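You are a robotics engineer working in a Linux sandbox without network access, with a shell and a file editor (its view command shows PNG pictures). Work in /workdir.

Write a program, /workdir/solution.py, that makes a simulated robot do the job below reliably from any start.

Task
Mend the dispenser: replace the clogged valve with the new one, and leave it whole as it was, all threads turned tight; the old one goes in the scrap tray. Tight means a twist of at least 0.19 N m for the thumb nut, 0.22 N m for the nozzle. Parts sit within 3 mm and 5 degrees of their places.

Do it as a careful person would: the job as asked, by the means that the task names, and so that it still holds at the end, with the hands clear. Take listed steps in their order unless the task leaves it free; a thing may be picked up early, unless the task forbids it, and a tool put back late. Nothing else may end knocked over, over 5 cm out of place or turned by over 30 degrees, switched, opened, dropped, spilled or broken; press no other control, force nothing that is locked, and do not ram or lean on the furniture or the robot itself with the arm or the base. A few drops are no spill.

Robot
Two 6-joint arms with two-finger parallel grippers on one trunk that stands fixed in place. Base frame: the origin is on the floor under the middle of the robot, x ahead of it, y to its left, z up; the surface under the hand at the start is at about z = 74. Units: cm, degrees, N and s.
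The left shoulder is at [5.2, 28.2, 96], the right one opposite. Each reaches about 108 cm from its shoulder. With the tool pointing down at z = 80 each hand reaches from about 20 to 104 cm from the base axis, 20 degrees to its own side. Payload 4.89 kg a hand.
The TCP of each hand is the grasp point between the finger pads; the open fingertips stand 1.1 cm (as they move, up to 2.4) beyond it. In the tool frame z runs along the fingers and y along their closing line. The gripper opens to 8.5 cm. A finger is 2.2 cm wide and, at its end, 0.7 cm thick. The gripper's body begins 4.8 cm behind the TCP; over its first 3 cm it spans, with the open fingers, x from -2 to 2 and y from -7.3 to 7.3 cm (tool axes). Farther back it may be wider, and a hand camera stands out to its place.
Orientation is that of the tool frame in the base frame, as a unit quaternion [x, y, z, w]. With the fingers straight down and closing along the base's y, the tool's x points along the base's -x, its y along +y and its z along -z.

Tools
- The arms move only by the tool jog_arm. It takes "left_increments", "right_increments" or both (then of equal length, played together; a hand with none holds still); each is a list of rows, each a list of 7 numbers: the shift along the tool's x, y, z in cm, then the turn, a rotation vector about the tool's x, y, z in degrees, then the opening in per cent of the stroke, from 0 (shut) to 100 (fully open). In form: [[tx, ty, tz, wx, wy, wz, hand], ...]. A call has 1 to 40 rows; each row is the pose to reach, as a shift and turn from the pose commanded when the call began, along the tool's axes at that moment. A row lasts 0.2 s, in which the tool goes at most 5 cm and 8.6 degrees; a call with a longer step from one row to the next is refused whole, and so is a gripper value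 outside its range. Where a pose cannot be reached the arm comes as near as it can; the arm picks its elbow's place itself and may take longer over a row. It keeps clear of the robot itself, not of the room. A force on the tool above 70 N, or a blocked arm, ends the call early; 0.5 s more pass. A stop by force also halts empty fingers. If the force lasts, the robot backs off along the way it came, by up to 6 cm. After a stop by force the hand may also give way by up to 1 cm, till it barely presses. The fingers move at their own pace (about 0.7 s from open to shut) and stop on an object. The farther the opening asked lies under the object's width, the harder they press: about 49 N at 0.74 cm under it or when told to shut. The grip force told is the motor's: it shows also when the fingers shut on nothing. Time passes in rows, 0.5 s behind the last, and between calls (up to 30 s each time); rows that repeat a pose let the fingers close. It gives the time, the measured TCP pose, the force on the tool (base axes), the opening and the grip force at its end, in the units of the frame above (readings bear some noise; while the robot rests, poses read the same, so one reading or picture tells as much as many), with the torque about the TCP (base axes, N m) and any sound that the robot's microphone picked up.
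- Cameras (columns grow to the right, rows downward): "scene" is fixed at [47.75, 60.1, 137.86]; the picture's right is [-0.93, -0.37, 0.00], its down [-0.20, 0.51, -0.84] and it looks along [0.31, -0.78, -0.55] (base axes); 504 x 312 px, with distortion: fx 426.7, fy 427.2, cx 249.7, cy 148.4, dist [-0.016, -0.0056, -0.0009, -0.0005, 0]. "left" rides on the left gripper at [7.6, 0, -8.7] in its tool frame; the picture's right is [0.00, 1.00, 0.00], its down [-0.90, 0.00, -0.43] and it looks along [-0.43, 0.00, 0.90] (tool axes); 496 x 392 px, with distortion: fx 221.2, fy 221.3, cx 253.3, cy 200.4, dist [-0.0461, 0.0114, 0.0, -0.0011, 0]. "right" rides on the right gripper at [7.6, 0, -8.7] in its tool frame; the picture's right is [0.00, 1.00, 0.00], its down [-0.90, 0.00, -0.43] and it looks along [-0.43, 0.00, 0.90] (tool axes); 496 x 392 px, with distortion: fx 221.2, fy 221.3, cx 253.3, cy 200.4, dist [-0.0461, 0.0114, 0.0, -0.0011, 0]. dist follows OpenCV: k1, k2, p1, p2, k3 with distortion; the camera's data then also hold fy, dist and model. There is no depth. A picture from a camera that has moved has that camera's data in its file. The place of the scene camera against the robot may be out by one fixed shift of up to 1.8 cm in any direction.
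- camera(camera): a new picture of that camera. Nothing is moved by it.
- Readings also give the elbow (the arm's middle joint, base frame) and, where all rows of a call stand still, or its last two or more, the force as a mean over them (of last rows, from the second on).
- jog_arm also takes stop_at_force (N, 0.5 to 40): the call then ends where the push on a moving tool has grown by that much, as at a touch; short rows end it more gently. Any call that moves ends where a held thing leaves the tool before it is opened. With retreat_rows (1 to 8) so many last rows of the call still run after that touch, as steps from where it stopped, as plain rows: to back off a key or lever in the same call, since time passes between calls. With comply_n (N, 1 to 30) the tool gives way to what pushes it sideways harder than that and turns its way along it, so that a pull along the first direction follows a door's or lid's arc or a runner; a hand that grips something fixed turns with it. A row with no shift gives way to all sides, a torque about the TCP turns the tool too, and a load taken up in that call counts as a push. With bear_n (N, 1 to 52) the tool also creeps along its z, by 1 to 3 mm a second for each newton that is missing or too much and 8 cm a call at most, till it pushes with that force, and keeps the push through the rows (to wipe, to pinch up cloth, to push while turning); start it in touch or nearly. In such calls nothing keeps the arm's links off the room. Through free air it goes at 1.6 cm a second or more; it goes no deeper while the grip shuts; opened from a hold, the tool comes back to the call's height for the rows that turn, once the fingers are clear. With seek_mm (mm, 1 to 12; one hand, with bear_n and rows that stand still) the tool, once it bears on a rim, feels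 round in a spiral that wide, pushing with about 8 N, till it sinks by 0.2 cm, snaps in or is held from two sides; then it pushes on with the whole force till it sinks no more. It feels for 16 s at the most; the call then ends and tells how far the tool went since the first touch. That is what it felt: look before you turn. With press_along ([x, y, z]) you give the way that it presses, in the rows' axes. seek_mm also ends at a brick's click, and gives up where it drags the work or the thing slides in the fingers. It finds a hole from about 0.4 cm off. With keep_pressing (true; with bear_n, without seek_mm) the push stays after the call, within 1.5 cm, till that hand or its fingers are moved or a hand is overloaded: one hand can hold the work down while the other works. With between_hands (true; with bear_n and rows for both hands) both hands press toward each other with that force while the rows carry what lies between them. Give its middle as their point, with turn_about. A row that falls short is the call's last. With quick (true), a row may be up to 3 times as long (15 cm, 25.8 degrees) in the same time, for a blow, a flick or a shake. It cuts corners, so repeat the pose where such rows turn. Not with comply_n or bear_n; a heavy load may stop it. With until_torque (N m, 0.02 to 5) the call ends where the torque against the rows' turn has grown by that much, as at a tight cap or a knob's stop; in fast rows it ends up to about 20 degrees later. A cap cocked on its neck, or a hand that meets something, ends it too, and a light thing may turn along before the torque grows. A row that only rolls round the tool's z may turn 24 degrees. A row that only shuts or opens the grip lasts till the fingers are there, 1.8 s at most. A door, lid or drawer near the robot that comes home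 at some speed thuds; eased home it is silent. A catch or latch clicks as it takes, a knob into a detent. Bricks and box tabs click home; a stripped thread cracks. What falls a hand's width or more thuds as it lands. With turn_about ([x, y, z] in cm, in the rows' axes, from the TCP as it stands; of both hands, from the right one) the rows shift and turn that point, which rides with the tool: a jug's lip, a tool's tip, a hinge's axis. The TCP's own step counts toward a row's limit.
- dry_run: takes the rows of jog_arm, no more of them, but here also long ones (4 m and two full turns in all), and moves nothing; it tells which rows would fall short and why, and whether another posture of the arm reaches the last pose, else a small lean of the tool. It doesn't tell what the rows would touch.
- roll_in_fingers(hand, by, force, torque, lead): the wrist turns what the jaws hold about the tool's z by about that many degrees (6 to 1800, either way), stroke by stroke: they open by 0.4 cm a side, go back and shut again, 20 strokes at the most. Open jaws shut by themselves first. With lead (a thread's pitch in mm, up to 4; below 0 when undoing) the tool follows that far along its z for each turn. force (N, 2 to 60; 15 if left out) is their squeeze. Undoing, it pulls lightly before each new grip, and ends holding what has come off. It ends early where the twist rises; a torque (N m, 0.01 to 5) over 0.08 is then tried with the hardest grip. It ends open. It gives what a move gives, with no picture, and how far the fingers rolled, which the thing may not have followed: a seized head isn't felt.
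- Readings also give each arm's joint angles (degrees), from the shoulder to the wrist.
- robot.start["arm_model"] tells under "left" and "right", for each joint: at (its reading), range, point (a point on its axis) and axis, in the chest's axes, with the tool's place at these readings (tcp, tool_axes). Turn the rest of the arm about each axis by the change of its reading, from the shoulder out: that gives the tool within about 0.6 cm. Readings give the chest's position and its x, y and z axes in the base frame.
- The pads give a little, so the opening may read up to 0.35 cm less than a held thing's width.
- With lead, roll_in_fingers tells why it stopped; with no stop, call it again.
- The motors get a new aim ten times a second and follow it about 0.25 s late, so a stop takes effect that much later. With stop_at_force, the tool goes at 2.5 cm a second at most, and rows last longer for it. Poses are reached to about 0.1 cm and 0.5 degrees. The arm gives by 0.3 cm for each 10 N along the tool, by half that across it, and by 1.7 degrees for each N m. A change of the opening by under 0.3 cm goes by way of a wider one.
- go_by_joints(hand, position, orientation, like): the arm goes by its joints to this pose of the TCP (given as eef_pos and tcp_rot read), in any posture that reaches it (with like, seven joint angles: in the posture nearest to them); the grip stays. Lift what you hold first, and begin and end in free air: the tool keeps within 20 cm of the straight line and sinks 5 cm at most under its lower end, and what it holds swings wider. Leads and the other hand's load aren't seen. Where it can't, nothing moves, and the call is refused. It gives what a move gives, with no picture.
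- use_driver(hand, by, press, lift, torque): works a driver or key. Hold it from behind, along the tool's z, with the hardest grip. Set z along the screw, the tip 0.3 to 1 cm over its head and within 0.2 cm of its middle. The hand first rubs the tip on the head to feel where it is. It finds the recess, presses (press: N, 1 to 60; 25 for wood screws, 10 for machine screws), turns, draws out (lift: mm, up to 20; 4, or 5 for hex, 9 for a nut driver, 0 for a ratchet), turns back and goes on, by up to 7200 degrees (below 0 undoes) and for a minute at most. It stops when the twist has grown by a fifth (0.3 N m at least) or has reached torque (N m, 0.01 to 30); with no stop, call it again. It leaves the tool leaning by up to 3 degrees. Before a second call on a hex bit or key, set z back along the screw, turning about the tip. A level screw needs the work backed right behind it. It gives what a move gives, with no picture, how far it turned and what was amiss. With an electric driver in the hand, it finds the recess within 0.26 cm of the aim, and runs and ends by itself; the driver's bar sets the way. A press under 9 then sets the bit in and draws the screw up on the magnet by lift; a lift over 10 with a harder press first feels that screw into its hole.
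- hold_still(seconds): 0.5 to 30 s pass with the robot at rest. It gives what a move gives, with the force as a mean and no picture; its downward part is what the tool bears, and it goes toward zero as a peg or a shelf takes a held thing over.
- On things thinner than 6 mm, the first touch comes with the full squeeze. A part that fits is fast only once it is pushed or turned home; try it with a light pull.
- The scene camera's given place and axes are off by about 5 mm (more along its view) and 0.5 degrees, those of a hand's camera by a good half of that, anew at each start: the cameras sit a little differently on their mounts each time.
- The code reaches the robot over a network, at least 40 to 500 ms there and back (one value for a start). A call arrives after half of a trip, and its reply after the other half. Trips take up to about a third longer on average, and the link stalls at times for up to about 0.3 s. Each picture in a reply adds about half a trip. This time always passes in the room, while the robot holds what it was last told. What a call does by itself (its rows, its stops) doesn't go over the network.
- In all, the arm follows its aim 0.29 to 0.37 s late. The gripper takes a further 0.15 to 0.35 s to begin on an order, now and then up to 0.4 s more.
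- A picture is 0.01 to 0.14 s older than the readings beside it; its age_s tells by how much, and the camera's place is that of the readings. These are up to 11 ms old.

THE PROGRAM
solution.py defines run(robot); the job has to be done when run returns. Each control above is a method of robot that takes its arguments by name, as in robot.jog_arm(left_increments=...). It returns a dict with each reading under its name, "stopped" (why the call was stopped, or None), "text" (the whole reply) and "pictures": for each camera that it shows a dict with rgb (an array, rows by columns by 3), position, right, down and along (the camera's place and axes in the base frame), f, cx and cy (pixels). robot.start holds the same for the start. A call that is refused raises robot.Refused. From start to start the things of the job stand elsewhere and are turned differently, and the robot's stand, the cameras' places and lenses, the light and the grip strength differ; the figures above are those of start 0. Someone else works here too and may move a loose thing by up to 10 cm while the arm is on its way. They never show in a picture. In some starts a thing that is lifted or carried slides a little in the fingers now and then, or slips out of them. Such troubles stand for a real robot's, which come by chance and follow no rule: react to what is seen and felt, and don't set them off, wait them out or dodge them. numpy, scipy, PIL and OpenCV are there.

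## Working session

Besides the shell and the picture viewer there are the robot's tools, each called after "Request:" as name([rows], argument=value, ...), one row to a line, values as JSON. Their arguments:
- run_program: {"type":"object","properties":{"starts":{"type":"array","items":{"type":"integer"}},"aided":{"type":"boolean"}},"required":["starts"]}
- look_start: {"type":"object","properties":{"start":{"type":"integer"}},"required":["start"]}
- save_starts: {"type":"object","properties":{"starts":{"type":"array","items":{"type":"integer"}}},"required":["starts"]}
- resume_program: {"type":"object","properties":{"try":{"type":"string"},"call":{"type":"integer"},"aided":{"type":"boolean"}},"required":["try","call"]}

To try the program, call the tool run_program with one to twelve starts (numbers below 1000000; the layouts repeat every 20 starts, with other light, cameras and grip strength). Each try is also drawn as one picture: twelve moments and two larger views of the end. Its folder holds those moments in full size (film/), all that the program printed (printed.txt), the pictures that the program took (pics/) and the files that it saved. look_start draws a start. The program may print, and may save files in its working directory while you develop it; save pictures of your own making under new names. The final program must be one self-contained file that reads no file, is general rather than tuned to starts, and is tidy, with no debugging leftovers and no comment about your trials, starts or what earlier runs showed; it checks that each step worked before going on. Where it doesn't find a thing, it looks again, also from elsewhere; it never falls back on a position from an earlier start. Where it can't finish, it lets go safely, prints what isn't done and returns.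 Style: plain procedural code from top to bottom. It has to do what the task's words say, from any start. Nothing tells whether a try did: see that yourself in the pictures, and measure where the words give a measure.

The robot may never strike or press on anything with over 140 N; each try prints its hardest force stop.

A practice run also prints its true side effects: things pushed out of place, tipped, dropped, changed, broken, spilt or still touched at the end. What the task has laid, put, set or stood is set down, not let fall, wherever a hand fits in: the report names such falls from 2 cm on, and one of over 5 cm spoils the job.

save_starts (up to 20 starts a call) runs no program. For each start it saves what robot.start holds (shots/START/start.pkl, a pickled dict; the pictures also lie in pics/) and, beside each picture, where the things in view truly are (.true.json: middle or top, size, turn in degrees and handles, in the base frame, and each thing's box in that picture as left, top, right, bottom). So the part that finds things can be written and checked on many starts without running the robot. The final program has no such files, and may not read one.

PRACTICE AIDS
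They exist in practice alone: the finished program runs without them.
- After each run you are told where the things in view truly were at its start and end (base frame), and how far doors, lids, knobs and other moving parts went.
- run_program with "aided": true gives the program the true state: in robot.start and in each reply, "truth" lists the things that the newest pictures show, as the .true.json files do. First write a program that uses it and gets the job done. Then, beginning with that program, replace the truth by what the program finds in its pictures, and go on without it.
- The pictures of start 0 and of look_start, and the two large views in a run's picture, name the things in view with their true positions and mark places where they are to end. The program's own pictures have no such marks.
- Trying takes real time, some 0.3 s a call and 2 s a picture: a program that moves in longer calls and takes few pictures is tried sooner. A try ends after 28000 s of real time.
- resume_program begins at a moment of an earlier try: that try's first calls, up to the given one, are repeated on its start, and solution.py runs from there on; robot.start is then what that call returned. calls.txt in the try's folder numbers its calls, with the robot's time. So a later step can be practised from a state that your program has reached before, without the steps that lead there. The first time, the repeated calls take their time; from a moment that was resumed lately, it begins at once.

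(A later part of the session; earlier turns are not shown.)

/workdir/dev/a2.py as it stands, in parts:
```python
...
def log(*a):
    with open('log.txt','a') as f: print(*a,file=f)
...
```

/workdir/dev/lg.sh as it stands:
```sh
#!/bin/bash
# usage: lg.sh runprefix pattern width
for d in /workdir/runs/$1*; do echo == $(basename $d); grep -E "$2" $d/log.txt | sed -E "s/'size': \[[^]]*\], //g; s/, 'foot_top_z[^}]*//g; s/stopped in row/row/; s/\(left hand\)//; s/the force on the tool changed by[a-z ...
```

```bash
cd /workdir; dev/lg.sh 014 'MOVED|LOST|LIES|TOPPLED|BUMP|MISSED|BLOCKED|FAILED|NOT ENG|out of reach' 220
```

```text
== 014_start0
 LOST thumb nut
 LIES {'thumb nut', [60.4, 6.7, 75.3], 'yaw': -105.0, 'tilt': 90}
 LIES [{'thumb nut', [58.9, 0.0, 74.7], 'yaw': -73.0, 'tilt': 0}, {'thumb nut', [60.4, 6.7, 75.3], 'yaw': -105.0, 'tilt': 90}]
 TOPPLED {'thumb nut', [60.4, 6.7, 75.3], 'yaw': -105.0, 'tilt': 90}
== 014_start1
 BLOCKED diffuser 3.6299999999999955
344 first 808.1 [73. 4.99 85.09] y-194 e [0. 0. 0.] F [0.2, 1.1, 3.5] Tz 0.05 g 3.9 38.6 ['left hand out of reach, approached as far as the arm can: row 15 (row 15: joint 6 at its end (1 is at the shoulder); short by 0.1
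== 014_start10
 LOST thumb nut
 LIES {'thumb nut', [78.0, -1.4, 83.7], 'yaw': 62.0, 'tilt': 0}
 LIES [{'thumb nut', [64.1, 5.1, 74.7], 'yaw': -77.0, 'tilt': 0}, {'thumb nut', [78.0, -1.4, 83.7], 'yaw': 62.0, 'tilt': 0}]
 BLOCKED thumb nut 0.8799999999999955
 MISSED
 MOVED thumb nut [64.1 5.1] {'thumb nut', [58.1, 12.7, 74.7], 'yaw': -58.0, 'tilt': 0}
 BLOCKED diffuser 3.8299999999999983
375 first 865.8 [78.01 4.97 85.16] y-193 e [0. 0. 0.] F [1.5, 1.4, 0.0] Tz 0.01 g 3.92 40.9 ['left hand out of reach, approached as far as the arm can: row 15 (row 15: joint 6 at its end (1 is at the shoulder); short by 
== 014_start11
342 first 781.2 [62.91 0.01 85.24] y-201 e [0. 0. 0.] F [-1.8, 3.1, 1.9] Tz 0.0 g 3.88 42.8 ['left hand out of reach, approached as far as the arm can: row 15 (row 15: joint 6 at its end (1 is at the shoulder); short by 
== 014_start12
 LOST clamp plate
 LIES {'clamp plate', [44.1, -26.9, 74.4], 'yaw': -93.0, 'tilt': 0}
 LIES [{'clamp plate', [44.1, -26.9, 74.4], 'yaw': -93.0, 'tilt': 0}]
362 first 808.6 [58.05 -0.01 85.2 ] y-203 e [0. 0. 0.] F [5.5, 3.2, 0.7] Tz 0.02 g 3.89 38.7 ['left hand out of reach, approached as far as the arm can: row 15 (row 15: joint 6 at its end (1 is at the shoulder); short by
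== 014_start13
== 014_start2
 LOST thumb nut
 LIES {'thumb nut', [68.0, 3.6, 83.7], 'yaw': 70.0, 'tilt': 0}
 LIES [{'thumb nut', [54.0, 9.9, 74.7], 'yaw': -80.0, 'tilt': 0}, {'thumb nut', [68.0, 3.6, 83.7], 'yaw': 70.0, 'tilt': 0}]
 LOST new valve
 LIES {'new valve', [73.8, 30.3, 76.1], 'yaw': -33.0, 'tilt': 0}
 LIES [{'new valve', [73.8, 30.3, 76.1], 'yaw': -33.0, 'tilt': 0}]
379 first 877.7 [68.05 9.99 85.19] y-192 e [0. 0. 0.] F [1.0, 2.6, 2.0] Tz 0.02 g 3.89 39.2 ['left hand out of reach, approached as far as the arm can: row 15 (row 15: joint 6 at its end (1 is at the shoulder); short by 
== 014_start4
 MOVED clamp plate [ 60. -16.9] {'clamp plate', [64.2, -21.0, 74.4], 'yaw': -90.0, 'tilt': 0}
 BLOCKED clamp plate 3.010000000000005
 BLOCKED thumb nut 0.9699999999999989
 BLOCKED thumb nut 0.8799999999999955
 BLOCKED diffuser 3.049999999999997
357 first 911.5 [73. 10.01 85.16] y-191 e [0. 0. 0.] F [-1.6, 1.7, 0.6] Tz 0.07 g 3.94 46.1 ['left hand out of reach, approached as far as the arm can: row 15 (row 15: joint 6 at its end (1 is at the shoulder); short by 
== 014_start6
 BLOCKED new valve 1.9899999999999949
344 first 792.4 [68.1 4.97 85.17] y-196 e [0. 0. 0.] F [4.0, 2.9, -2.0] Tz 0.05 g 3.89 37.6 ['left hand out of reach, approached as far as the arm can: row 15 (row 15: joint 6 at its end (1 is at the shoulder); short by 
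== 014_start7
342 first 806.5 [68.09 -0.02 85.17] y-199 e [0. 0. 0.] F [1.6, 8.6, 4.2] Tz 0.0 g 3.84 43.5 ['left hand out of reach, approached as far as the arm can: row 15 (row 15: joint 6 at its end (1 is at the shoulder); short by 
== 014_start8
 LOST thumb nut
 LIES {'thumb nut', [54.0, 10.1, 74.7], 'yaw': -77.0, 'tilt': 0}
 LIES [{'thumb nut', [54.0, 10.1, 74.7], 'yaw': -77.0, 'tilt': 0}, {'thumb nut', [113.8, 60.7, 1.3], 'yaw': -179.0, 'tilt': 90}]
 MOVED thumb nut [54. 10.] {'thumb nut', [68.0, 16.4, 83.1], 'yaw': 51.0, 'tilt': 0}
 LOST thumb nut
 LIES {'thumb nut', [68.0, 16.4, 83.1], 'yaw': 51.0, 'tilt': 0}
 LIES [{'thumb nut', [68.0, 16.4, 83.1], 'yaw': 51.0, 'tilt': 0}, {'thumb nut', [113.8, 60.7, 1.3], 'yaw': -179.0, 'tilt': 90}]
 LOST thumb nut
 LIES {'thumb nut', [68.0, 16.4, 83.1], 'yaw': 51.0, 'tilt': 0}
 LIES [{'thumb nut', [68.0, 16.4, 83.1], 'yaw': 51.0, 'tilt': 0}, {'thumb nut', [113.8, 60.7, 1.3], 'yaw': -179.0, 'tilt': 90}]
 LOST thumb nut
 LIES {'thumb nut', [68.0, 16.4, 83.2], 'yaw': -169.0, 'tilt': 0}
 LIES [{'thumb nut', [68.0, 16.4, 83.2], 'yaw': -169.0, 'tilt': 0}, {'thumb nut', [113.8, 60.7, 1.3], 'yaw': -179.0, 'tilt': 90}]
 LOST thumb nut
 LIES {'thumb nut', [68.0, 16.4, 83.2], 'yaw': -166.0, 'tilt': 0}
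 LIES [{'thumb nut', [68.0, 16.4, 83.2], 'yaw': -166.0, 'tilt': 0}, {'thumb nut', [113.8, 60.7, 1.3], 'yaw': -179.0, 'tilt': 90}]
== 014_start9
 LOST clamp plate
 LIES {'clamp plate', [62.7, -13.4, 74.8], 'yaw': -85.0, 'tilt': 177}
 LIES [{'clamp plate', [62.7, -13.4, 74.8], 'yaw': -85.0, 'tilt': 177}]
 BUMP
 BUMP
 BUMP
 BUMP
```

```bash
cd /workdir; for s in 0 8 9 12; do echo "=== $s"; grep -B9 -m1 LOST runs/014_start$s/log.txt | sed -E "s/stopped in row/row/; s/\(left hand\)//; s/ +/ /g" | cut -c1-230; done
```

```text
=== 0
228 move 492.6 [73.07 -0.06 93.03] y0 e [ 0.03 -0.04 0.03] F [0.6, -0.3, -0.1] Tz -0.01 g 8.53 0.1 
229 move 495.1 [59.04 6.94 93. ] y0 e [ 0.04 -0.06 0. ] F [0.7, -0.7, 0.7] Tz 0.04 g 8.53 0.0 
231 move 497.3 [59.01 7.09 81.66] y0 e [ 0.01 -0.01 0.01] F [0.2, -0.3, -0.2] Tz 0.04 g 4.65 0.1 
233 move 499.1 [59.01 7.1 78.14] y0 e [ 0.01 0. -0.01] F [-0.1, 0.6, -0.6] Tz -0.03 g 4.65 0.0 
234 press 500.8 [59.02 7.08 76.68] y0 e [ 0.02 -0.02 0.03] F [-0.3, -0.4, -0.4] Tz 0.01 g 4.65 0.1 
235 fingers 502.6 [59.02 7.08 76.68] y0 e [ 0.01 -0.01 0.02] F [0.1, 1.1, -0.1] Tz 0.01 g 2.51 48.7 
236 fingers 503.9 [59.02 7.08 76.68] y0 e [ 0.01 -0.01 0.02] F [-0.5, -0.8, -0.4] Tz 0.0 g 2.51 48.8 INHAND thumb nut [0.03 0.02 1.88] tilt 0 yaw -74
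237 lift 505.4 [58.98 7.08 78.2 ] y0 e [-0.03 -0.01 0.04] F [-0.2, -0.2, -1.0] Tz 0.0 g 2.51 48.9 INHAND thumb nut [-0.01 0.02 1.9 ] tilt 0 yaw -74
238 lift 507.8 [59.03 7.08 92.86] y0 e [ 0.02 -0.01 0. ] F [-0.3, 0.2, -0.2] Tz 0.0 g 0.0 39.6 row 8 : the held thing left the tool; the commanded p INHAND thumb nut [-1.41 -0.42 17.56] tilt 90 yaw -105
 LOST thumb nut
=== 8
118 regrip 322.1 [67.97 3.61 85.51] y-187 e [-0.02 0.01 -0.05] F [0.4, 0.9, -0.2] Tz -0.04 g 2.53 39.0 
119 stroke 325.9 [67.97 3.6 85.63] y145 e [-0.02 -0. -0.02] F [-0.2, 0.1, 0.1] Tz -0.04 g 2.53 38.0 
120 pull 327.8 [67.97 3.59 85.63] y145 e [-0.02 -0.01 -0.32] F [0.6, 2.6, -8.6] Tz 0.01 g 2.53 38.0 
121 regrip 335.2 [67.95 3.59 85.66] y-187 e [-0.04 -0.01 0.01] F [0.2, -0.3, 0.0] Tz 0.03 g 2.56 41.7 
122 stroke 339.0 [68. 3.62 85.69] y145 e [ 0.01 0.02 -0.05] F [-0.2, 0.1, 0.1] Tz 0.0 g 2.56 42.2 
123 pull 340.8 [67.99 3.6 85.93] y145 e [-0. -0. -0.11] F [0.4, -0.3, -0.2] Tz 0.0 g 2.56 42.0 
124 fingers 342.2 [67.99 3.6 85.92] y145 e [-0. -0. -0.12] F [-0.1, 0.0, -1.5] Tz -0.03 g 2.56 42.0 INHAND thumb nut [ 0.01 -0.01 1.92] tilt 0 yaw -72
125 lift 343.8 [67.98 3.6 87.5 ] y145 e [-0.01 -0. -0.04] F [-0.6, 0.2, -1.3] Tz -0.02 g 2.56 42.6 INHAND thumb nut [ 0.02 -0.01 1.9 ] tilt 0 yaw -72
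126 lift 346.1 [67.94 3.49 92.96] y145 e [-0.05 -0.11 0. ] F [0.5, 0.4, 0.4] Tz -0.02 g 0.03 32.7 row 5 : the held thing left the tool; the commanded p ['heard: thud'] INHAND thumb nut [-15.17 2.78 18.26] tilt 0 yaw 138
 LOST thumb nut
=== 9
137 move 382.0 [53.97 6.95 93.01] y-90 e [-0.02 -0.04 -0. ] F [0.7, 0.4, 0.3] Tz -0.01 g 8.52 0.1 
138 move 384.7 [68.01 -0.05 92.99] y-90 e [ 0.01 -0.05 -0.01] F [0.4, 0.2, -0.2] Tz 0.0 g 8.52 0.1 
140 move 387.2 [68.02 -0.03 89.67] y-90 e [ 0.02 -0.03 -0.03] F [0.3, 0.0, 0.2] Tz -0.02 g 5.86 0.0 
141 press 392.1 [67.99 -0.05 83.93] y-90 e [-0.01 -0.05 0.03] F [-0.7, 0.4, 0.2] Tz -0.04 g 5.86 0.1 
142 fingers 394.7 [68.02 -0.07 83.97] y-90 e [ 0.02 -0.06 0.06] F [-0.4, -0.3, -0.4] Tz 0.02 g 4.42 38.9 
143 fingers 396.3 [68.02 -0.06 83.97] y-90 e [ 0.02 -0.04 0.06] F [-0.2, 0.4, 0.5] Tz -0.02 g 4.42 38.9 INHAND clamp plate [ 0.06 -0.01 1.97] tilt 0 yaw 0
144 lift 400.1 [68.01 0.04 89.26] y-90 e [0.01 0.06 0.06] F [-0.2, 0.0, -1.6] Tz -0.02 g 4.42 38.6 INHAND clamp plate [ 0.06 -0. 1.96] tilt 0 yaw 0
145 lift 402.0 [67.96 -0.04 93.04] y-90 e [-0.04 -0.02 0.04] F [0.1, -0.3, -1.3] Tz -0.01 g 4.42 39.1 INHAND clamp plate [0.04 0.04 1.94] tilt 0 yaw 0
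147 move 404.9 [ 61.13 -14.49 93.22] y-90 e [ 0.09 -0.04 0.21] F [0.6, 0.6, -0.3] Tz -0.01 g 1.64 2.1 row 9 : the held thing left the tool; the commanded p INHAND clamp plate [ 1.14 1.57 18.41] tilt 169 yaw 5
 LOST clamp plate
=== 12
203 move 459.7 [ 44.86 -26.97 92.96] y0 e [-0.14 0.03 -0.04] F [0.3, -0.7, 0.1] Tz 0.0 g 8.51 0.1 
205 move 461.9 [ 44.98 -26.95 92.94] y-89 e [ 0.02 0.04 -0.05] F [0.1, 0.2, -0.4] Tz -0.03 g 6.39 0.0 
206 move 464.0 [ 44.96 -26.93 81.22] y-89 e [-0.04 0.07 -0.08] F [-0.1, -0.3, 1.0] Tz -0.01 g 6.39 0.1 
208 move 465.7 [ 45.02 -26.94 77.86] y-89 e [0.02 0.06 0.06] F [-0.9, -0.5, -1.0] Tz 0.01 g 6.39 0.0 
209 press 467.6 [ 45.04 -26.93 76.32] y-89 e [0.04 0.07 0.02] F [-0.8, 0.2, 0.0] Tz -0.02 g 6.39 0.1 
210 fingers 469.6 [ 45.08 -27.02 76.32] y-89 e [ 0.07 -0.04 0.01] F [0.3, -0.1, 0.3] Tz 0.01 g 4.38 38.8 
211 fingers 470.9 [ 45.09 -27.02 76.32] y-89 e [ 0.08 -0.04 0.01] F [0.6, -0.1, 0.1] Tz -0.01 g 4.38 39.0 INHAND clamp plate [0.02 0.01 1.92] tilt 0 yaw 0
212 lift 472.4 [ 44.92 -26.98 77.82] y-89 e [-0.09 -0. 0.01] F [0.2, -0.4, -1.1] Tz -0.01 g 4.38 38.5 INHAND clamp plate [ 0.08 -0.02 1.92] tilt 0 yaw 0
213 lift 474.7 [ 45. -26.86 92.88] y-89 e [-0.01 0.12 0. ] F [-0.6, 0.3, -0.1] Tz -0.03 g 1.02 1.8 row 8 : the held thing left the tool; the commanded p ['heard: thud'] INHAND clamp plate [ 0. -0.87 18.48] tilt 0 yaw -4
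 LOST clamp plate
```

```bash
cd /workdir; for s in 2 10; do echo "=== $s"; grep -B7 LOST runs/014_start$s/log.txt | sed -E "s/stopped in row/row/; s/\(left hand\)//; s/ +/ /g" | cut -c1-230; done
```

```text
=== 2
119 stroke 320.0 [68.01 3.59 85.65] y145 e [-0. -0.02 -0. ] F [0.2, 0.2, 0.3] Tz 0.0 g 2.54 33.4 
120 pull 321.8 [68. 3.59 85.65] y145 e [-0.02 -0.02 -0.3 ] F [-0.5, -0.4, -8.8] Tz 0.02 g 2.54 33.2 
121 regrip 328.9 [68.02 3.58 85.65] y-187 e [ 0. -0.03 0. ] F [0.9, 0.4, 0.5] Tz -0.03 g 2.56 33.3 
122 stroke 332.7 [68.04 3.57 85.7 ] y145 e [ 0.03 -0.04 -0.04] F [-0.9, -0.6, 0.1] Tz 0.03 g 2.52 33.4 
123 pull 334.5 [68.05 3.59 86.04] y145 e [ 0.03 -0.02 -0. ] F [-0.9, 0.2, -0.2] Tz 0.02 g 2.52 33.3 
124 fingers 335.9 [68.05 3.59 86.02] y145 e [ 0.03 -0.02 -0.02] F [0.3, 0.3, -0.5] Tz 0.0 g 2.52 42.6 INHAND thumb nut [-0.04 0.02 1.92] tilt 0 yaw -72
125 lift 338.3 [68.04 3.6 87.55] y145 e [ 0.03 -0.01 0. ] F [0.7, -0.5, -0.7] Tz 0.04 g 0.02 33.0 row 4 : the held thing left the tool; the commanded p INHAND thumb nut [-0.03 0.02 3.85] tilt 0 yaw -75
 LOST thumb nut
--
202 move 483.4 [73.62 30.3 83.91] y0 e [-0.08 0.1 0.06] F [0.3, 0.3, 0.1] Tz 0.0 g 4.19 0.1 
204 move 485.5 [73.72 30.25 80.4 ] y0 e [0.02 0.05 0.05] F [0.4, -0.2, 0.1] Tz 0.01 g 4.19 0.1 
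205 press 487.6 [73.71 30.21 78.88] y0 e [0.01 0.01 0.03] F [0.2, -0.5, -0.1] Tz 0.05 g 4.19 0.1 
206 fingers 489.6 [73.69 30.2 78.86] y0 e [-0.01 -0. 0. ] F [0.2, 0.2, 0.1] Tz 0.0 g 2.16 43.0 
207 fingers 491.1 [73.69 30.2 78.86] y0 e [-0.01 -0. 0. ] F [-0.1, 0.2, -0.6] Tz 0.02 g 2.16 43.2 INHAND new valve [-0.03 -0.01 2.76] tilt 0 yaw -32
208 lift 492.7 [73.69 30.21 80.33] y0 e [-0.01 0.01 -0.03] F [-0.9, -0.1, -0.5] Tz -0.01 g 2.16 42.6 INHAND new valve [-0.03 -0.02 2.73] tilt 0 yaw -32
209 lift 495.0 [73.67 30.1 92.21] y0 e [-0.03 -0.1 0. ] F [-0.4, -0.3, -1.1] Tz 0.03 g 0.01 31.8 row 8 : the held thing left the tool; the commanded p INHAND new valve [-0.23 0.17 16.11] tilt 0 yaw -33
 LOST new valve
=== 10
120 pull 322.1 [78.05 -1.45 85.63] y144 e [ 0.05 -0.03 -0.32] F [4.2, -2.8, -4.6] Tz 0.03 g 2.52 39.2 
121 regrip 329.2 [78.07 -1.41 85.72] y-188 e [0.07 0.01 0.07] F [1.9, 0.5, 2.9] Tz 0.0 g 2.55 40.1 
122 stroke 333.0 [78.09 -1.41 85.77] y144 e [0.09 0.01 0.03] F [-0.5, -0.6, 2.0] Tz -0.03 g 2.55 39.1 
123 pull 334.8 [78.06 -1.42 85.98] y144 e [ 0.06 -0. -0.06] F [-0.3, 0.2, 0.1] Tz 0.0 g 2.55 39.2 
124 fingers 336.1 [78.06 -1.42 85.98] y144 e [ 0.06 -0. -0.06] F [-0.3, 0.4, -1.5] Tz -0.01 g 2.55 39.2 INHAND thumb nut [-0.05 0.02 2.08] tilt 0 yaw -71
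125 lift 337.7 [77.97 -1.39 87.61] y144 e [-0.03 0.03 0.07] F [0.0, -0.4, -0.5] Tz 0.03 g 2.55 39.6 INHAND thumb nut [-0.1 -0.03 2.01] tilt 0 yaw -71
126 lift 340.0 [77.99 -1.43 92.94] y144 e [-0.01 -0.01 0. ] F [-0.6, -0.3, 0.0] Tz 0.0 g 0.0 32.2 row 5 : the held thing left the tool; the commanded p INHAND thumb nut [ 0.01 -0.02 9.24] tilt 0 yaw -82
 LOST thumb nut
```

```bash
cd /workdir; cat > dev/slides.py <<'E'
import re,sys,glob,numpy as np
for d in sorted(glob.glob('/workdir/runs/'+sys.argv[1]+'*')):
    prev=None
    for l in open(d+'/log.txt'):
        m=re.search(r'INHAND (.*?) \[(.*?)\] tilt (\S+) yaw (\S+)',l)
        if not m:
            if l[0].isdigit(): prev=None
            continue
        o=np.array(m[2].split(),float); t=float(m[3]); w=l.split()
        if prev is not None and prev[0]==m[1] and (np.abs(o-prev[1]).max()>.17 or (abs(t-prev[2])>1.5 and m[1]!='clogged valve')) and o[2]<3.6:
            print(d[-11:],w[0],w[1],m[1],prev[1],prev[2],'->',o,t,re.search(r' g \S+ \S+',l)[0])
        prev=(m[1],o,t)
E
python3 dev/slides.py 014
```

```text
/014_start6 129 move thumb nut [-0.07 -0.05  1.98] 0.0 -> [-0.1  -0.01  2.2 ] 0.0  g 2.51 37.3
/014_start6 221 insert clamp plate [ 0.02 -0.04  1.9 ] 0.0 -> [-0.05 -0.04  2.21] 0.0  g 4.41 38.9
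/014_start7 213 lift clamp plate [ 0.03 -0.02  1.84] 0.0 -> [ 0.04 -0.02  2.06] 0.0  g 4.4 43.8
/014_start8 86 lift thumb nut [-0.07 -0.    1.95] 0.0 -> [-0.08  0.01  2.21] 0.0  g 2.49 42.7
/014_start8 231 lift clamp plate [ 0.1  -0.02  1.91] 0.0 -> [0.04 0.01 2.21] 0.0  g 4.4 43.9
/014_start8 306 lift thumb nut [ 0.01 -0.02  1.91] 0.0 -> [-0.02  0.03  3.47] 0.0  g 0.0 33.6
/014_start8 324 lift thumb nut [-0.05  0.01  1.81] 0.0 -> [-0.09  0.    2.33] 0.0  g 2.55 44.1
```

```bash
cd /workdir; for s in 1 4 6 10; do echo "=== $s"; grep -B2 -A1 BLOCKED runs/014_start$s/log.txt | sed -E "s/stopped in row/row/; s/\(left hand\)//; s/the force on the tool changed by as much as w/FORCE/; s/ +/ /g" | cut -c1-330; done
```

```text
=== 1
318 move 758.2 [73.03 4.87 90.29] y0 e [ 0.03 -0.13 0.09] F [-0.2, 0.4, -0.4] Tz 0.0 g 2.81 39.3 INHAND diffuser [-0.07 0.03 1.59] tilt 0 yaw -90
320 insert 760.6 [72.97 4.96 88.63] y0 e [-0.04 -0.01 -0. ] F [0.7, -0.3, -0.6] Tz -0.01 g 2.81 38.8 row 8 : FORCE INHAND diffuser [-0.13 0.04 1.53] tilt 0 yaw -90
 BLOCKED diffuser 3.6299999999999955
322 seek 769.5 [72.83 5. 84.88] y0 e [0. 0. 0.] F [0.8, 0.1, 0.9] Tz 0.03 g 2.81 38.4 row 2 : it sank and bears again, or is held from two ['the left tool went since the first touch: [-0.12, 0.03, 0.0]'] INHAND diffuser [-0.07 0. 1.48] tilt 0 yaw -90
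=== 4
224 move 542.6 [73.1 10.04 89.89] y-90 e [ 0.1 0.04 -0.01] F [-0.8, 0.0, -2.0] Tz 0.01 g 4.39 45.7 INHAND clamp plate [0.06 0. 1.79] tilt 0 yaw 0
226 insert 546.2 [72.98 9.97 86.91] y-90 e [-0.04 -0.04 0. ] F [-1.0, -1.2, -1.3] Tz 0.01 g 4.39 45.3 row 12 : the force on the tool changed by as much as INHAND clamp plate [0.13 0.03 1.81] tilt 0 yaw 0
 BLOCKED clamp plate 3.010000000000005
228 seek 558.3 [73.09 9.87 83.82] y-90 e [0. 0. 0.] F [-1.4, -1.6, 1.2] Tz 0.01 g 4.39 45.7 row 2 : it sank and bears again, or is held from two ['the left tool went since the first touch: [0.13, -0.09, 0.0]'] INHAND clamp plate [0.13 0.02 1.82] tilt 0 yaw 0
--
248 move 593.3 [72.96 16.47 88.15] y154 e [-0.04 0.07 -0.05] F [-0.4, -0.2, 0.3] Tz 0.0 g 2.53 46.1 INHAND thumb nut [0.15 0. 1.95] tilt 0 yaw -73
250 insert 596.0 [72.95 16.4 86.67] y154 e [-0.04 -0.01 -0. ] F [-2.0, 1.9, -1.0] Tz 0.01 g 2.53 45.5 row 8 : FORCE INHAND thumb nut [0.09 0.07 1.97] tilt 0 yaw -73
 BLOCKED thumb nut 0.9699999999999989
252 seek 600.0 [72.88 16.46 85.66] y154 e [0. 0. 0.] F [0.0, 0.6, 0.5] Tz -0.01 g 2.53 46.4 row 2 : it sank and bears again, or is held from two ['the left tool went since the first touch: [-0.07, 0.01, -0.62]'] INHAND thumb nut [0.13 0. 1.96] tilt 0 yaw -73
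--
286 move 714.5 [73.13 3.69 88.19] y148 e [ 0.13 0.09 -0.01] F [-0.3, 0.4, -0.4] Tz -0.01 g 2.52 46.1 INHAND thumb nut [-0.17 -0.02 1.79] tilt 1 yaw -76
288 insert 717.3 [73.08 3.58 86.58] y148 e [ 0.06 -0.03 -0. ] F [0.0, -0.2, -1.3] Tz 0.0 g 2.52 45.9 row 9 : FORCE INHAND thumb nut [-0.08 0.03 1.78] tilt 1 yaw -76
 BLOCKED thumb nut 0.8799999999999955
290 seek 721.1 [73.11 3.53 85.52] y148 e [0. 0. 0.] F [0.3, -0.4, 1.0] Tz 0.01 g 2.52 45.9 row 2 : it sank and bears again, or is held from two ['the left tool went since the first touch: [0.01, -0.06, -1.06]'] INHAND thumb nut [-0.14 -0. 1.82] tilt 0 yaw -76
--
331 move 840.3 [72.99 10.04 90.07] y0 e [-0.01 0.04 -0.13] F [-0.1, -0.5, -0.1] Tz 0.01 g 2.72 45.7 INHAND diffuser [ 0.19 -0.04 1.47] tilt 0 yaw -109
333 insert 843.4 [73.1 10.07 88.05] y0 e [ 0.1 0.06 -0. ] F [0.8, -2.7, -0.7] Tz -0.01 g 2.72 45.8 row 10 : the force on the tool changed by as much as INHAND diffuser [0.21 0.04 1.45] tilt 1 yaw -109
 BLOCKED diffuser 3.049999999999997
335 seek 868.7 [73.07 9.99 84.79] y-1 e [0. 0. 0.] F [10.4, 1.0, 2.6] Tz -0.02 g 2.72 46.0 ['the left tool went since the first touch: [-0.04, -0.05, 0.0]'] INHAND diffuser [ 0.17 -0. 1.39] tilt 0 yaw -108
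=== 6
195 move 448.7 [68.12 8.08 85.66] y-90 e [ 0.12 -0.12 0.01] F [-0.3, 0.6, -0.5] Tz -0.01 g 2.18 38.8 INHAND new valve [-0.09 -0.02 2.76] tilt 0 yaw -179
197 insert 450.9 [68.08 8.18 84.24] y-90 e [ 0.06 0. -0. ] F [-0.2, 1.1, -0.7] Tz 0.0 g 2.18 38.8 row 8 : FORCE INHAND new valve [-0.1 0.02 2.74] tilt 0 yaw -179
 BLOCKED new valve 1.9899999999999949
199 seek 454.9 [67.99 8.28 82.24] y-90 e [0. 0. 0.] F [-0.4, -0.7, 1.3] Tz -0.01 g 2.18 39.2 row 2 : it sank and bears again, or is held from two ['the left tool went since the first touch: [-0.06, 0.1, -2.02]'] INHAND new valve [-0.06 -0.01 2.74] tilt 1 yaw -179
=== 10
259 move 565.7 [78.05 11.32 88.18] y151 e [ 0.05 -0.08 -0.02] F [-0.4, -0.8, 0.2] Tz 0.0 g 2.47 40.7 INHAND thumb nut [ 0.05 -0.01 1.78] tilt 0 yaw 15
261 insert 568.0 [78.01 11.43 86.58] y151 e [0. 0.04 0. ] F [-1.1, -0.5, -0.5] Tz 0.04 g 2.47 41.2 row 8 : FORCE INHAND thumb nut [ 0.1 -0.02 1.78] tilt 0 yaw 15
 BLOCKED thumb nut 0.8799999999999955
263 seek 573.0 [77.93 11.45 85.55] y151 e [0. 0. 0.] F [0.7, 0.2, 0.5] Tz -0.03 g 2.47 40.5 row 2 : it sank and bears again, or is held from two ['the left tool went since the first touch: [-0.02, 0.01, -0.01]'] INHAND thumb nut [0.07 0.01 1.85] tilt 0 yaw 14
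--
349 move 813.1 [78.08 4.95 90.15] y0 e [ 0.08 -0.05 -0.05] F [0.4, -0.8, 0.4] Tz 0.03 g 2.81 40.6 INHAND diffuser [-0.12 0.05 1.55] tilt 0 yaw -91
351 insert 815.4 [78.04 4.97 88.83] y0 e [ 0.02 -0.02 -0. ] F [-0.2, -0.9, 0.4] Tz 0.05 g 2.81 40.9 row 8 : FORCE INHAND diffuser [-0.16 0.03 1.63] tilt 0 yaw -91
 BLOCKED diffuser 3.8299999999999983
353 seek 827.9 [77.78 5.03 84.94] y0 e [0. 0. 0.] F [0.8, -0.9, 1.6] Tz 0.03 g 2.81 40.8 row 2 : it sank and bears again, or is held from two ['the left tool went since the first touch: [-0.16, 0.04, 0.0]'] INHAND diffuser [-0.1 -0.02 1.64] tilt 0 yaw -91
```

```bash
cd /workdir; for s in 1 2 10; do echo "=== $s"; grep -E -B1 -A1 ' (roll|tighten|still) ' runs/014_start$s/log.txt | grep -v -E 'LOST|LIES|^--' | sed -E "s/stopped in row/row/; s/\(left hand\)//; s/the force on the tool changed by as much as w/FORCE/; s/ e \[[^]]*\]//; s/ +/ /g" | cut -c1-260; done
```

```text
=== 1
 ([73.0, 11.4, 83.1], 72.0, 0)
256 roll 617.9 [72.96 11.45 85.21] y-33 F [-0.3, 1.1, 0.1] Tz 0.0 g 3.83 0.0 the twist at the wrist rose to the torque asked for ['fingers rolled: 7.0', 'strokes: 2'] 
 ([73.0, 11.4, 83.1], 55.0, 0)
294 fingers 721.8 [73.02 -1.38 85.18] y0 F [-1.0, 1.4, 0.0] Tz 0.02 g 2.61 38.8 
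295 tighten 726.3 [73.01 -1.39 85.17] y-10 F [0.2, 0.6, -0.3] Tz -0.12 g 2.61 38.7 row 9 : the torque grew by the amount asked; the comm 
 ([73.0, -1.4, 83.1], 47.0, 0)
296 still 727.5 [73.01 -1.39 85.17] y-10 F [0.1, -0.3, 0.4] Tz -0.01 g 2.61 38.9 
297 tighten 728.6 [73.01 -1.39 85.17] y-11 F [0.5, 0.6, 0.4] Tz -0.25 g 2.61 38.9 row 3 : the torque grew by the amount asked; the comm 
 ([73.0, -1.4, 83.1], 46.0, 0)
298 still 729.8 [73.01 -1.39 85.17] y-11 F [-0.1, 1.6, 0.5] Tz -0.08 g 2.61 38.9 
299 tighten 730.9 [73.01 -1.39 85.16] y-11 F [-0.4, -0.3, 0.4] Tz -0.2 g 2.61 38.5 row 3 : the torque grew by the amount asked; the comm 
 ([73.0, -1.4, 83.1], 45.0, 0)
300 still 732.1 [73.01 -1.39 85.16] y-11 F [-0.4, -0.3, 0.6] Tz -0.06 g 2.61 38.3 
301 fingers 734.1 [73.01 -1.39 85.16] y-11 F [-0.2, 0.3, -0.5] Tz 0.01 g 3.91 0.0 
352 fingers 835.3 [73. 5. 85.21] y0 F [-0.9, -0.8, 2.6] Tz -0.03 g 3.97 39.1 
353 tighten 838.9 [73. 5. 85.18] y-12 F [-0.2, -1.1, -0.7] Tz -0.24 g 3.97 38.5 row 12 : the torque grew by the amount asked; the com 
 ([73.0, 5.0, 85.3], 160.0, 0)
354 still 840.1 [72.99 5. 85.16] y-12 F [0.2, -0.4, 0.1] Tz 0.08 g 3.97 38.1 
355 tighten 841.9 [72.99 5. 85.15] y-16 F [-0.2, -0.1, 0.4] Tz -0.15 g 3.97 38.4 row 4 : the torque grew by the amount asked; the comm 
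 ([73.0, 5.0, 85.3], 156.0, 0)
356 still 843.1 [72.98 5.01 85.16] y-16 F [0.1, -0.5, -0.7] Tz -0.17 g 3.97 38.3 
357 tighten 844.2 [72.98 5. 85.15] y-17 F [0.1, 0.0, -0.7] Tz -0.34 g 3.97 38.3 row 3 : the torque grew by the amount asked; the comm 
 ([73.0, 5.0, 85.3], 154.0, 0)
358 still 845.4 [72.97 5.01 85.14] y-17 F [-0.7, 1.5, 0.0] Tz 0.04 g 3.93 38.0 
359 fingers 847.2 [72.97 5.01 85.14] y-17 F [-0.1, 0.3, 0.9] Tz 0.01 g 5.22 0.0 
=== 2
126 still 340.0 [68.04 3.6 87.55] y145 F [1.1, 0.0, 0.8] Tz 0.0 g 0.02 31.9 
210 still 496.8 [73.67 30.1 92.21] y0 F [0.7, 0.4, 0.5] Tz 0.0 g 0.01 31.1 
 ([68.0, 16.4, 83.1], -164.0, 0)
293 roll 689.5 [67.97 16.45 85.17] y-28 F [-0.3, -0.5, 1.0] Tz 0.0 g 3.85 0.1 the twist at the wrist rose to the torque asked for ['fingers rolled: 8.0', 'strokes: 2'] 
 ([68.0, 16.4, 83.1], -177.0, 0)
331 fingers 795.1 [68.02 3.6 85.19] y0 F [-0.1, 1.3, 0.8] Tz 0.03 g 2.55 42.9 
332 tighten 799.2 [68.02 3.6 85.18] y-8 F [0.2, -0.7, -0.4] Tz -0.17 g 2.55 42.6 row 7 : the torque grew by the amount asked; the comm 
 ([68.0, 3.6, 83.1], 46.0, 0)
333 still 800.5 [68.02 3.6 85.18] y-8 F [-1.0, -0.1, -0.3] Tz 0.08 g 2.55 42.6 
334 tighten 801.7 [68.01 3.6 85.17] y-9 F [-0.2, 0.5, -0.7] Tz -0.15 g 2.55 43.2 row 3 : the torque grew by the amount asked; the comm 
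 ([68.0, 3.6, 83.1], 44.0, 0)
335 still 803.0 [68.01 3.6 85.17] y-9 F [1.2, -0.9, 0.1] Tz -0.04 g 2.55 43.2 
336 tighten 804.1 [68. 3.6 85.17] y-9 F [0.5, 0.3, 0.6] Tz -0.14 g 2.55 43.0 row 3 : the torque grew by the amount asked; the comm 
 ([68.0, 3.6, 83.1], 44.0, 0)
337 still 805.4 [68. 3.6 85.16] y-9 F [0.7, -1.7, -0.5] Tz -0.03 g 2.55 42.9 
338 fingers 807.2 [68. 3.6 85.16] y-9 F [-1.3, 0.4, 0.9] Tz 0.0 g 3.86 0.0 
387 fingers 904.6 [67.97 9.99 85.05] y0 F [0.7, 2.3, -0.1] Tz 0.04 g 3.99 42.4 
388 tighten 907.9 [67.97 10. 85.03] y-9 F [0.1, 1.9, 0.9] Tz 0.1 g 3.99 42.5 row 9 : the torque grew by the amount asked; the comm 
 ([68.0, 10.0, 85.3], 167.0, 0)
389 still 909.1 [67.97 10. 85.02] y-9 F [-0.6, 2.6, 1.0] Tz 0.22 g 3.99 42.5 
390 tighten 910.3 [67.96 10.01 85.01] y-10 F [-0.5, 1.0, -0.3] Tz -0.33 g 3.99 42.3 row 3 : the torque grew by the amount asked; the comm 
 ([68.0, 10.0, 85.3], 166.0, 0)
391 still 911.6 [67.95 10.01 85. ] y-10 F [-0.7, -0.3, -0.9] Tz 0.08 g 3.98 42.1 
392 tighten 912.8 [67.95 10.01 84.99] y-10 F [-0.1, 0.9, -0.4] Tz -0.21 g 3.98 42.7 row 3 : the torque grew by the amount asked; the comm 
 ([68.0, 10.0, 85.3], 165.0, 0)
393 still 914.1 [67.94 10.02 84.98] y-10 F [-0.4, 0.5, -0.2] Tz 0.03 g 3.98 42.0 
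394 fingers 916.1 [67.94 10.02 84.98] y-10 F [-0.2, -0.1, 0.6] Tz -0.03 g 5.25 0.0 
=== 10
127 still 341.6 [77.99 -1.43 92.93] y144 F [-0.4, -0.2, 0.2] Tz -0.01 g 0.0 32.1 
 ([78.0, 11.4, 83.1], 139.0, 0)
278 roll 654.1 [77.99 11.39 85.22] y-43 F [0.0, 0.3, 1.3] Tz 0.01 g 3.89 0.0 the twist at the wrist rose to the torque asked for ['fingers rolled: 12.0', 'strokes: 2'] 
 ([78.0, 11.4, 83.1], 144.0, 0)
325 fingers 773.7 [78.01 -1.39 85.22] y0 F [-0.6, 0.5, 0.4] Tz 0.0 g 2.6 40.7 
326 tighten 780.0 [78.01 -1.39 85.21] y-30 F [-0.5, 0.2, -0.5] Tz 0.11 g 2.56 41.0 
 ([78.0, -1.4, 83.1], 77.0, 0)
327 still 781.2 [78. -1.39 85.21] y-30 F [-0.5, 1.9, 1.2] Tz -0.04 g 2.51 40.6 
328 tighten 784.0 [78.01 -1.39 85.21] y-31 F [-1.3, 0.1, -0.4] Tz -0.04 g 2.51 41.0 row 6 : the torque grew by the amount asked; the comm 
 ([78.0, -1.4, 83.1], 74.0, 0)
329 still 785.1 [78.01 -1.39 85.21] y-31 F [0.1, 1.0, 0.1] Tz 0.03 g 2.51 40.8 
330 tighten 786.3 [78.01 -1.39 85.2 ] y-33 F [-0.4, 0.9, -0.5] Tz -0.28 g 2.51 40.9 row 3 : the torque grew by the amount asked; the comm 
 ([78.0, -1.4, 83.1], 72.0, 0)
331 still 787.5 [78.01 -1.39 85.2 ] y-33 F [1.2, 0.9, 0.7] Tz -0.07 g 2.51 41.4 
332 fingers 789.2 [78.01 -1.39 85.2 ] y-33 F [0.0, 1.0, 0.5] Tz -0.02 g 3.85 0.1 
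383 fingers 892.0 [77.99 4.99 85.15] y0 F [-0.3, -1.8, 0.5] Tz -0.03 g 3.96 40.7 
384 tighten 896.0 [77.98 4.99 85.13] y-12 F [-0.6, 0.5, 1.0] Tz -0.17 g 3.96 40.6 row 12 : the torque grew by the amount asked; the com 
 ([78.0, 5.0, 85.3], 162.0, 0)
385 still 897.2 [77.98 4.99 85.11] y-12 F [0.2, -0.2, 0.0] Tz -0.01 g 3.96 40.7 
386 tighten 898.2 [77.98 4.99 85.11] y-13 F [0.4, 1.6, 0.0] Tz -0.36 g 3.96 40.5 row 3 : the torque grew by the amount asked; the comm 
 ([78.0, 5.0, 85.3], 160.0, 0)
387 still 899.4 [77.97 5. 85.1 ] y-13 F [0.2, 1.3, 0.2] Tz 0.1 g 3.96 39.8 
388 tighten 900.5 [77.96 5. 85.09] y-13 F [-0.5, 0.6, 1.0] Tz -0.27 g 3.96 39.5 row 3 : the torque grew by the amount asked; the comm 
 ([78.0, 5.0, 85.3], 159.0, 0)
389 still 901.6 [77.96 5. 85.08] y-13 F [0.3, -2.2, -0.2] Tz -0.15 g 3.96 39.6 
390 fingers 903.4 [77.95 5. 85.08] y-13 F [-0.9, -0.2, 0.0] Tz -0.04 g 5.24 0.1 
```

```bash
cd /workdir; cat runs/011_start15/printed.txt | cut -c1-200 | head -80; grep -n -E 'regrip|stroke|first|pull|\(\[' runs/014_start10/log.txt | sed -n '/first/,/roll/p' | sed -E "s/stopped in row/row/; s/\(left hand\)//; s/ +/ /g" | cut -c1-170 | head -24
```

```text
221:263 seek 573.0 [77.93 11.45 85.55] y151 e [0. 0. 0.] F [0.7, 0.2, 0.5] Tz -0.03 g 2.47 40.5 row 2 : it sank and bears again, or is held from two ['the left tool went 
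222:264 first 576.8 [77.94 11.4 85.43] y-181 e [-0.06 0. 0.07] F [-3.3, 1.9, 4.1] Tz 0.05 g 2.51 40.9 INHAND thumb nut [ 0.06 -0. 1.73] tilt 0 yaw 15
223:265 pull 578.5 [77.94 11.4 85.44] y-181 e [-0.06 0. -0.22] F [-2.3, 0.8, -3.5] Tz -0.06 g 2.49 40.6 INHAND thumb nut [ 0.06 -0. 1.74] tilt 0 yaw 15
224:266 regrip 585.5 [78. 11.38 85.3 ] y153 e [ 0. -0.02 0.05] F [0.7, -0.3, 0.6] Tz 0.01 g 2.51 23.7 
225:267 stroke 589.2 [78.03 11.4 85.19] y-179 e [0.03 0. 0.03] F [0.7, -0.2, 0.8] Tz 0.04 g 2.51 23.4 
226: ([78.0, 11.4, 83.6], -137.0, 0)
227:268 regrip 596.0 [78.01 11.4 85.28] y153 e [0.01 0. 0.03] F [2.0, 2.8, 1.0] Tz -0.04 g 2.58 24.4 
228:269 stroke 599.7 [78.01 11.41 85.2 ] y-179 e [0.01 0.01 0.04] F [0.9, 1.0, 0.1] Tz 0.01 g 2.52 24.3 
229: ([78.0, 11.4, 83.5], -107.0, 0)
230:270 regrip 606.5 [78.02 11.37 85.27] y153 e [ 0.02 -0.03 0.02] F [1.6, 2.2, -0.2] Tz 0.0 g 2.57 24.6 
231:271 stroke 610.4 [78.02 11.4 85.15] y-179 e [ 0.02 0. -0.01] F [-0.5, -0.8, -0.9] Tz 0.04 g 2.53 24.1 
232: ([78.0, 11.4, 83.4], -78.0, 0)
233:272 regrip 617.3 [77.98 11.41 85.25] y153 e [-0.02 0.01 -0. ] F [0.1, 1.0, 0.2] Tz 0.0 g 2.55 24.6 
234:273 stroke 621.1 [77.99 11.4 85.14] y-179 e [-0.01 0. -0.02] F [-0.1, -0.2, -0.3] Tz -0.02 g 2.55 24.7 
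235: ([78.0, 11.4, 83.3], -49.0, 0)
236:274 regrip 628.2 [78.03 11.38 85.28] y153 e [ 0.03 -0.02 0.03] F [0.6, 0.5, -0.4] Tz -0.01 g 2.55 24.8 
237:275 stroke 632.0 [78.02 11.39 85.18] y-179 e [ 0.02 -0.01 0.02] F [0.9, 3.1, 0.3] Tz 0.06 g 2.55 25.2 
238: ([78.0, 11.4, 83.2], -20.0, 0)
239:276 regrip 638.2 [78.02 11.38 85.31] y153 e [ 0.02 -0.02 0.06] F [-0.3, 0.7, -0.8] Tz 0.03 g 2.55 31.2 
240:277 stroke 640.9 [77.98 11.39 85.22] y-43 e [-0.02 -0.01 0. ] F [0.3, 0.3, -0.4] Tz -0.15 g 2.6 28.6 row 11 : the torque grew by the amount asked; the com 
241: ([78.0, 11.4, 83.1], 139.0, 0)
242:278 roll 654.1 [77.99 11.39 85.22] y-43 e [-0.01 -0.01 0. ] F [0.0, 0.3, 1.3] Tz 0.01 g 3.89 0.0 the twist at the wrist rose to the torque asked for ['fingers rolled:
269:309 first 705.5 [78.03 -1.41 85.58] y-182 e [ 0.03 -0.01 0.11] F [3.9, -0.7, 3.0] Tz 0.05 g 2.61 40.5 INHAND thumb nut [-0.03 -0.01 1.88] tilt 0 yaw -58
270:310 pull 707.3 [78.02 -1.42 85.58] y-182 e [ 0.02 -0.02 -0.19] F [4.1, -2.7, -2.8] Tz 0.01 g 2.61 41.0 INHAND thumb nut [-0.03 -0.01 1.88] tilt 0 yaw -59
```

```bash
cd /workdir; grep -n -E '^ *(29[0-5]|34[7-9]|35[0-3])\b' runs/014_start1/calls.txt | cut -c1-160; grep -E '^(29[0-4]|34[7-9]|35[0-2]) ' -A1 runs/014_start1/log.txt | grep -v '^--'| sed -E "s/stopped in row/row/; s/\(left hand\)//; s/ +/ /g" | cut -c1-170
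cat > dev/e11.py <<'E'
import numpy as np
from scipy.spatial.transform import Rotation
def yaw(r):
    a=Rotation.from_quat(r['left_tcp_rot']).as_matrix(); return np.degrees(np.arctan2(-a[0,1],a[1,1]))
def run(robot):
    r=robot.start; p=np.array(r['left_eef_pos']); cmd=0; y0=yaw(r); j0=r['left_joint angles'][6]
    name='nozzle' if r['left_finger_gap']>3.3 else 'thumb nut'
    def show(r):
        tz=[r['left_ft_torque'][2]]; s=r['text']
        for k in range(5): q=robot.hold_still(seconds=.5); tz.append(q['left_ft_torque'][2]); s+=q['text']
        t=min((t for t in q['truth'] if t['name']==name),key=lambda t:np.linalg.norm(np.array(t['centre'])-p))
        print('cmd %.1f tool %.1f j7 %.1f part %s'%(cmd,y0-yaw(q),j0-q['left_joint angles'][6],t['yaw']),tz,'mean %.2f'%np.mean(tz),q['left_finger_gap'],[l for l in s.split('\n') if 'heard' in l] or '')
    for step in [2]*14+[4]*6+[-3]*10:
        cmd+=step; show(robot.jog_arm(left_increments=[[0,0,0,0,0,step/2,0],[0,0,0,0,0,step,0],[0,0,0,0,0,step,0]]))
E
cp dev/e11.py solution.py
```

```text
290:290 713.6 s jog_arm
291:291 716.5 s jog_arm
292:292 718.2 s jog_arm
293:293 720.0 s jog_arm
294:294 721.8 s jog_arm
295:295 726.3 s jog_arm
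347:347 821.1 s jog_arm
348:348 828.1 s jog_arm
349:349 829.8 s jog_arm
350:350 831.5 s jog_arm
351:351 833.5 s jog_arm
352:352 835.3 s jog_arm
353:353 838.9 s jog_arm
290 regrip 713.6 [72.98 -1.37 85.25] y143 e [-0.02 0.03 -0. ] F [-0.1, 0.7, 0.6] Tz 0.01 g 2.55 22.7 
291 stroke 716.5 [73.04 -1.42 85.18] y-48 e [ 0.04 -0.02 0. ] F [-1.4, 0.8, -0.2] Tz -0.12 g 2.51 22.0 row 11 : the torque grew by the amount asked; the com 
 ([73.0, -1.4, 83.1], 57.0, 0)
292 fingers 718.2 [73.12 -1.46 85.19] y-48 e [ 0.12 -0.06 0.01] F [0.2, 0.8, 0.0] Tz 0.0 g 3.63 0.2 
293 move 720.0 [73.01 -1.42 85.16] y0 e [ 0.01 -0.02 -0.02] F [0.4, -0.6, 0.0] Tz -0.02 g 3.63 0.0 
 ([73.0, -1.4, 83.1], 58.0, 0)
294 fingers 721.8 [73.02 -1.38 85.18] y0 e [0.02 0.02 0. ] F [-1.0, 1.4, 0.0] Tz 0.02 g 2.61 38.8 
295 tighten 726.3 [73.01 -1.39 85.17] y-10 e [0.01 0.01 0. ] F [0.2, 0.6, -0.3] Tz -0.12 g 2.61 38.7 row 9 : the torque grew by the amount asked; the comm 
347 stroke 821.1 [73.02 5. 84.93] y-185 e [ 0.02 0.01 -0.08] F [-4.0, 1.9, 0.1] Tz 0.01 g 4.01 22.6 
 ([73.0, 5.0, 85.3], -126.0, 0)
348 regrip 828.1 [72.98 4.99 85.18] y147 e [-0.02 0. 0.03] F [-0.3, -0.2, 3.6] Tz -0.01 g 4.01 23.0 
349 stroke 829.8 [73.01 5. 85.1 ] y68 e [0.01 0.01 0. ] F [1.6, 0.0, -0.6] Tz 0.04 g 3.89 20.3 row 6 : the torque grew by the amount asked; the comm 
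 ([73.0, 5.0, 85.3], 172.0, 0)
350 fingers 831.5 [73.01 5. 85.1 ] y68 e [0.01 0.01 0. ] F [-0.7, 0.0, -0.2] Tz -0.02 g 5.01 0.0 
351 move 833.5 [73. 5.01 85.2 ] y0 e [0. 0.02 0.1 ] F [0.6, -0.2, 0.7] Tz -0.05 g 5.01 0.1 
 ([73.0, 5.0, 85.3], 175.0, 0)
352 fingers 835.3 [73. 5. 85.21] y0 e [0. 0.01 0.11] F [-0.9, -0.8, 2.6] Tz -0.03 g 3.97 39.1 
353 tighten 838.9 [73. 5. 85.18] y-12 e [0. 0.01 0. ] F [-0.2, -1.1, -0.7] Tz -0.24 g 3.97 38.5 row 12 : the torque grew by the amount asked; the com 
```

Request:
resume_program(try="runs/014_start1", call=294, aided=true)

```text
start 1: the program ran to its end; ended at 913 s after 180 calls; force stops 0; side effects: none; picture: runs/015_start1/film.png
truly, at the start (base frame, cm): new valve middle [73.2, 25.3, 76.1], turned -159.0 degrees; clamp plate middle [73.0, 5.0, 82.0], turned -90.0 degrees; thumb nut middle [73.0, 11.4, 83.1], turned -90.0 degrees; thumb nut middle [73.0, -1.4, 83.1], turned -90.0 degrees; nozzle middle [73.0, 5.0, 85.3], turned -90.0 degrees; scrap top [85.1, -6.3, 74.4], turned -124.0 degrees; green plug middle [56.5, -38.1, 74.9], turned 0.0 degrees; brown plug middle [63.0, -38.1, 74.9], turned 0.0 degrees; red plug middle [69.5, -38.1, 74.9], turned 0.0 degrees; yellow plug middle [76.0, -38.1, 74.9], turned 0.0 degrees
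truly, at the end (base frame, cm): new valve middle [73.0, 8.2, 79.5], turned 111.0 degrees; clamp plate middle [73.0, 5.0, 82.0], turned -90.0 degrees; diffuser middle [59.1, -2.0, 74.9], turned -90.0 degrees; thumb nut middle [59.0, 5.0, 74.7], turned -76.0 degrees; thumb nut middle [73.0, 11.4, 83.3], turned 40.0 degrees; nozzle middle [59.0, -9.1, 76.9], turned 39.0 degrees; clogged valve middle [85.4, -6.6, 76.5], turned -31.0 degrees; scrap top [85.1, -6.3, 74.4], turned -124.0 degrees; scrap tray middle [85.1, -6.3, 75.4], turned -124.0 degrees
01, 0.03] mean 0.00 0.01 
cmd 8.0 tool 8.0 j7 8.1 part 40.0 [0.0, -0.02, -0.02, 0.0, -0.02, 0.03] mean -0.01 0.01 
cmd 10.0 tool 9.8 j7 10.0 part 40.0 [0.0, 0.02, 0.01, 0.04, 0.0, 0.0] mean 0.01 0.01 
cmd 12.0 tool 12.0 j7 12.0 part 40.0 [0.0, -0.03, -0.01, -0.04, 0.02, 0.0] mean -0.01 0.01 
cmd 14.0 tool 13.9 j7 13.9 part 40.0 [0.02, -0.02, -0.02, -0.03, 0.01, 0.01] mean -0.01 0.01 
cmd 16.0 tool 15.8 j7 15.8 part 40.0 [-0.04, -0.01, -0.02, 0.0, 0.03, 0.0] mean -0.01 0.01 
cmd 18.0 tool 17.9 j7 17.9 part 40.0 [-0.02, -0.02, -0.01, 0.0, -0.01, 0.02] mean -0.01 0.01 
cmd 20.0 tool 19.8 j7 19.9 part 40.0 [0.0, -0.02, -0.03, 0.01, 0.02, 0.0] mean -0.00 0.01 
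cmd 22.0 tool 22.2 j7 22.2 part 40.0 [-0.05, -0.01, -0.02, 0.0, 0.0, 0.0] mean -0.01 0.01 
cmd 24.0 tool 24.0 j7 24.1 part 40.0 [0.01, 0.03, 0.01, -0.01, -0.03, 0.02] mean 0.01 0.01 
cmd 26.0 tool 25.9 j7 26.0 part 40.0 [0.01, -0.02, 0.0, 0.0, -0.02, 0.02] mean -0.00 0.01 
cmd 28.0 tool 27.8 j7 27.8 part 40.0 [0.0, 0.01, 0.0, -0.02, 0.01, -0.02] mean -0.00 0.01 
cmd 32.0 tool 32.0 j7 32.2 part 40.0 [0.0, -0.01, 0.01, 0.01, -0.01, -0.01] mean -0.00 0.01 
cmd 36.0 tool 35.8 j7 36.0 part 40.0 [-0.01, -0.01, -0.01, 0.01, -0.02, 0.0] mean -0.01 0.01 
cmd 40.0 tool 39.6 j7 39.8 part 40.0 [0.02, -0.01, 0.0, -0.01, 0.0, -0.02] mean -0.00 0.01 
cmd 44.0 tool -316.0 j7 44.1 part 40.0 [-0.01, 0.01, 0.01, 0.01, -0.01, 0.02] mean 0.01 0.01 
cmd 48.0 tool -312.3 j7 47.6 part 40.0 [0.0, 0.01, -0.01, 0.03, -0.01, 0.02] mean 0.01 0.01 
cmd 52.0 tool -312.3 j7 47.4 part 40.0 [-0.01, -0.02, 0.03, 0.01, 0.0, 0.03] mean 0.01 0.01 
cmd 49.0 tool -315.2 j7 44.4 part 40.0 [0.02, -0.02, 0.0, 0.02, -0.01, 0.0] mean 0.00 0.01 
cmd 46.0 tool 41.9 j7 41.6 part 40.0 [0.0, 0.01, 0.01, 0.0, -0.01, 0.0] mean 0.00 0.01 
cmd 43.0 tool 38.8 j7 38.6 part 40.0 [0.01, 0.01, -0.01, 0.01, 0.01, 0.02] mean 0.01 0.01 
cmd 40.0 tool 35.8 j7 35.6 part 40.0 [0.05, 0.0, 0.0, 0.0, 0.03, 0.03] mean 0.02 0.01 
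cmd 37.0 tool 32.6 j7 32.4 part 40.0 [0.01, -0.01, -0.02, 0.01, 0.01, 0.02] mean 0.00 0.01 
cmd 34.0 tool 29.6 j7 29.4 part 40.0 [0.03, -0.05, -0.03, 0.01, -0.03, 0.0] mean -0.01 0.01 
cmd 31.0 tool 26.9 j7 26.6 part 40.0 [0.01, 0.03, 0.0, -0.05, -0.03, 0.01] mean -0.01 0.01 
cmd 28.0 tool 24.0 j7 23.7 part 40.0 [0.01, 0.01, -0.02, 0.02, 0.02, -0.01] mean 0.01 0.01 
cmd 25.0 tool 20.8 j7 20.5 part 40.0 [0.02, -0.01, -0.01, 0.0, 0.0, -0.01] mean -0.00 0.01 
cmd 22.0 tool 17.9 j7 17.5 part 40.0 [0.01, -0.01, 0.0, -0.03, -0.03, 0.03] mean -0.01 0.01
```

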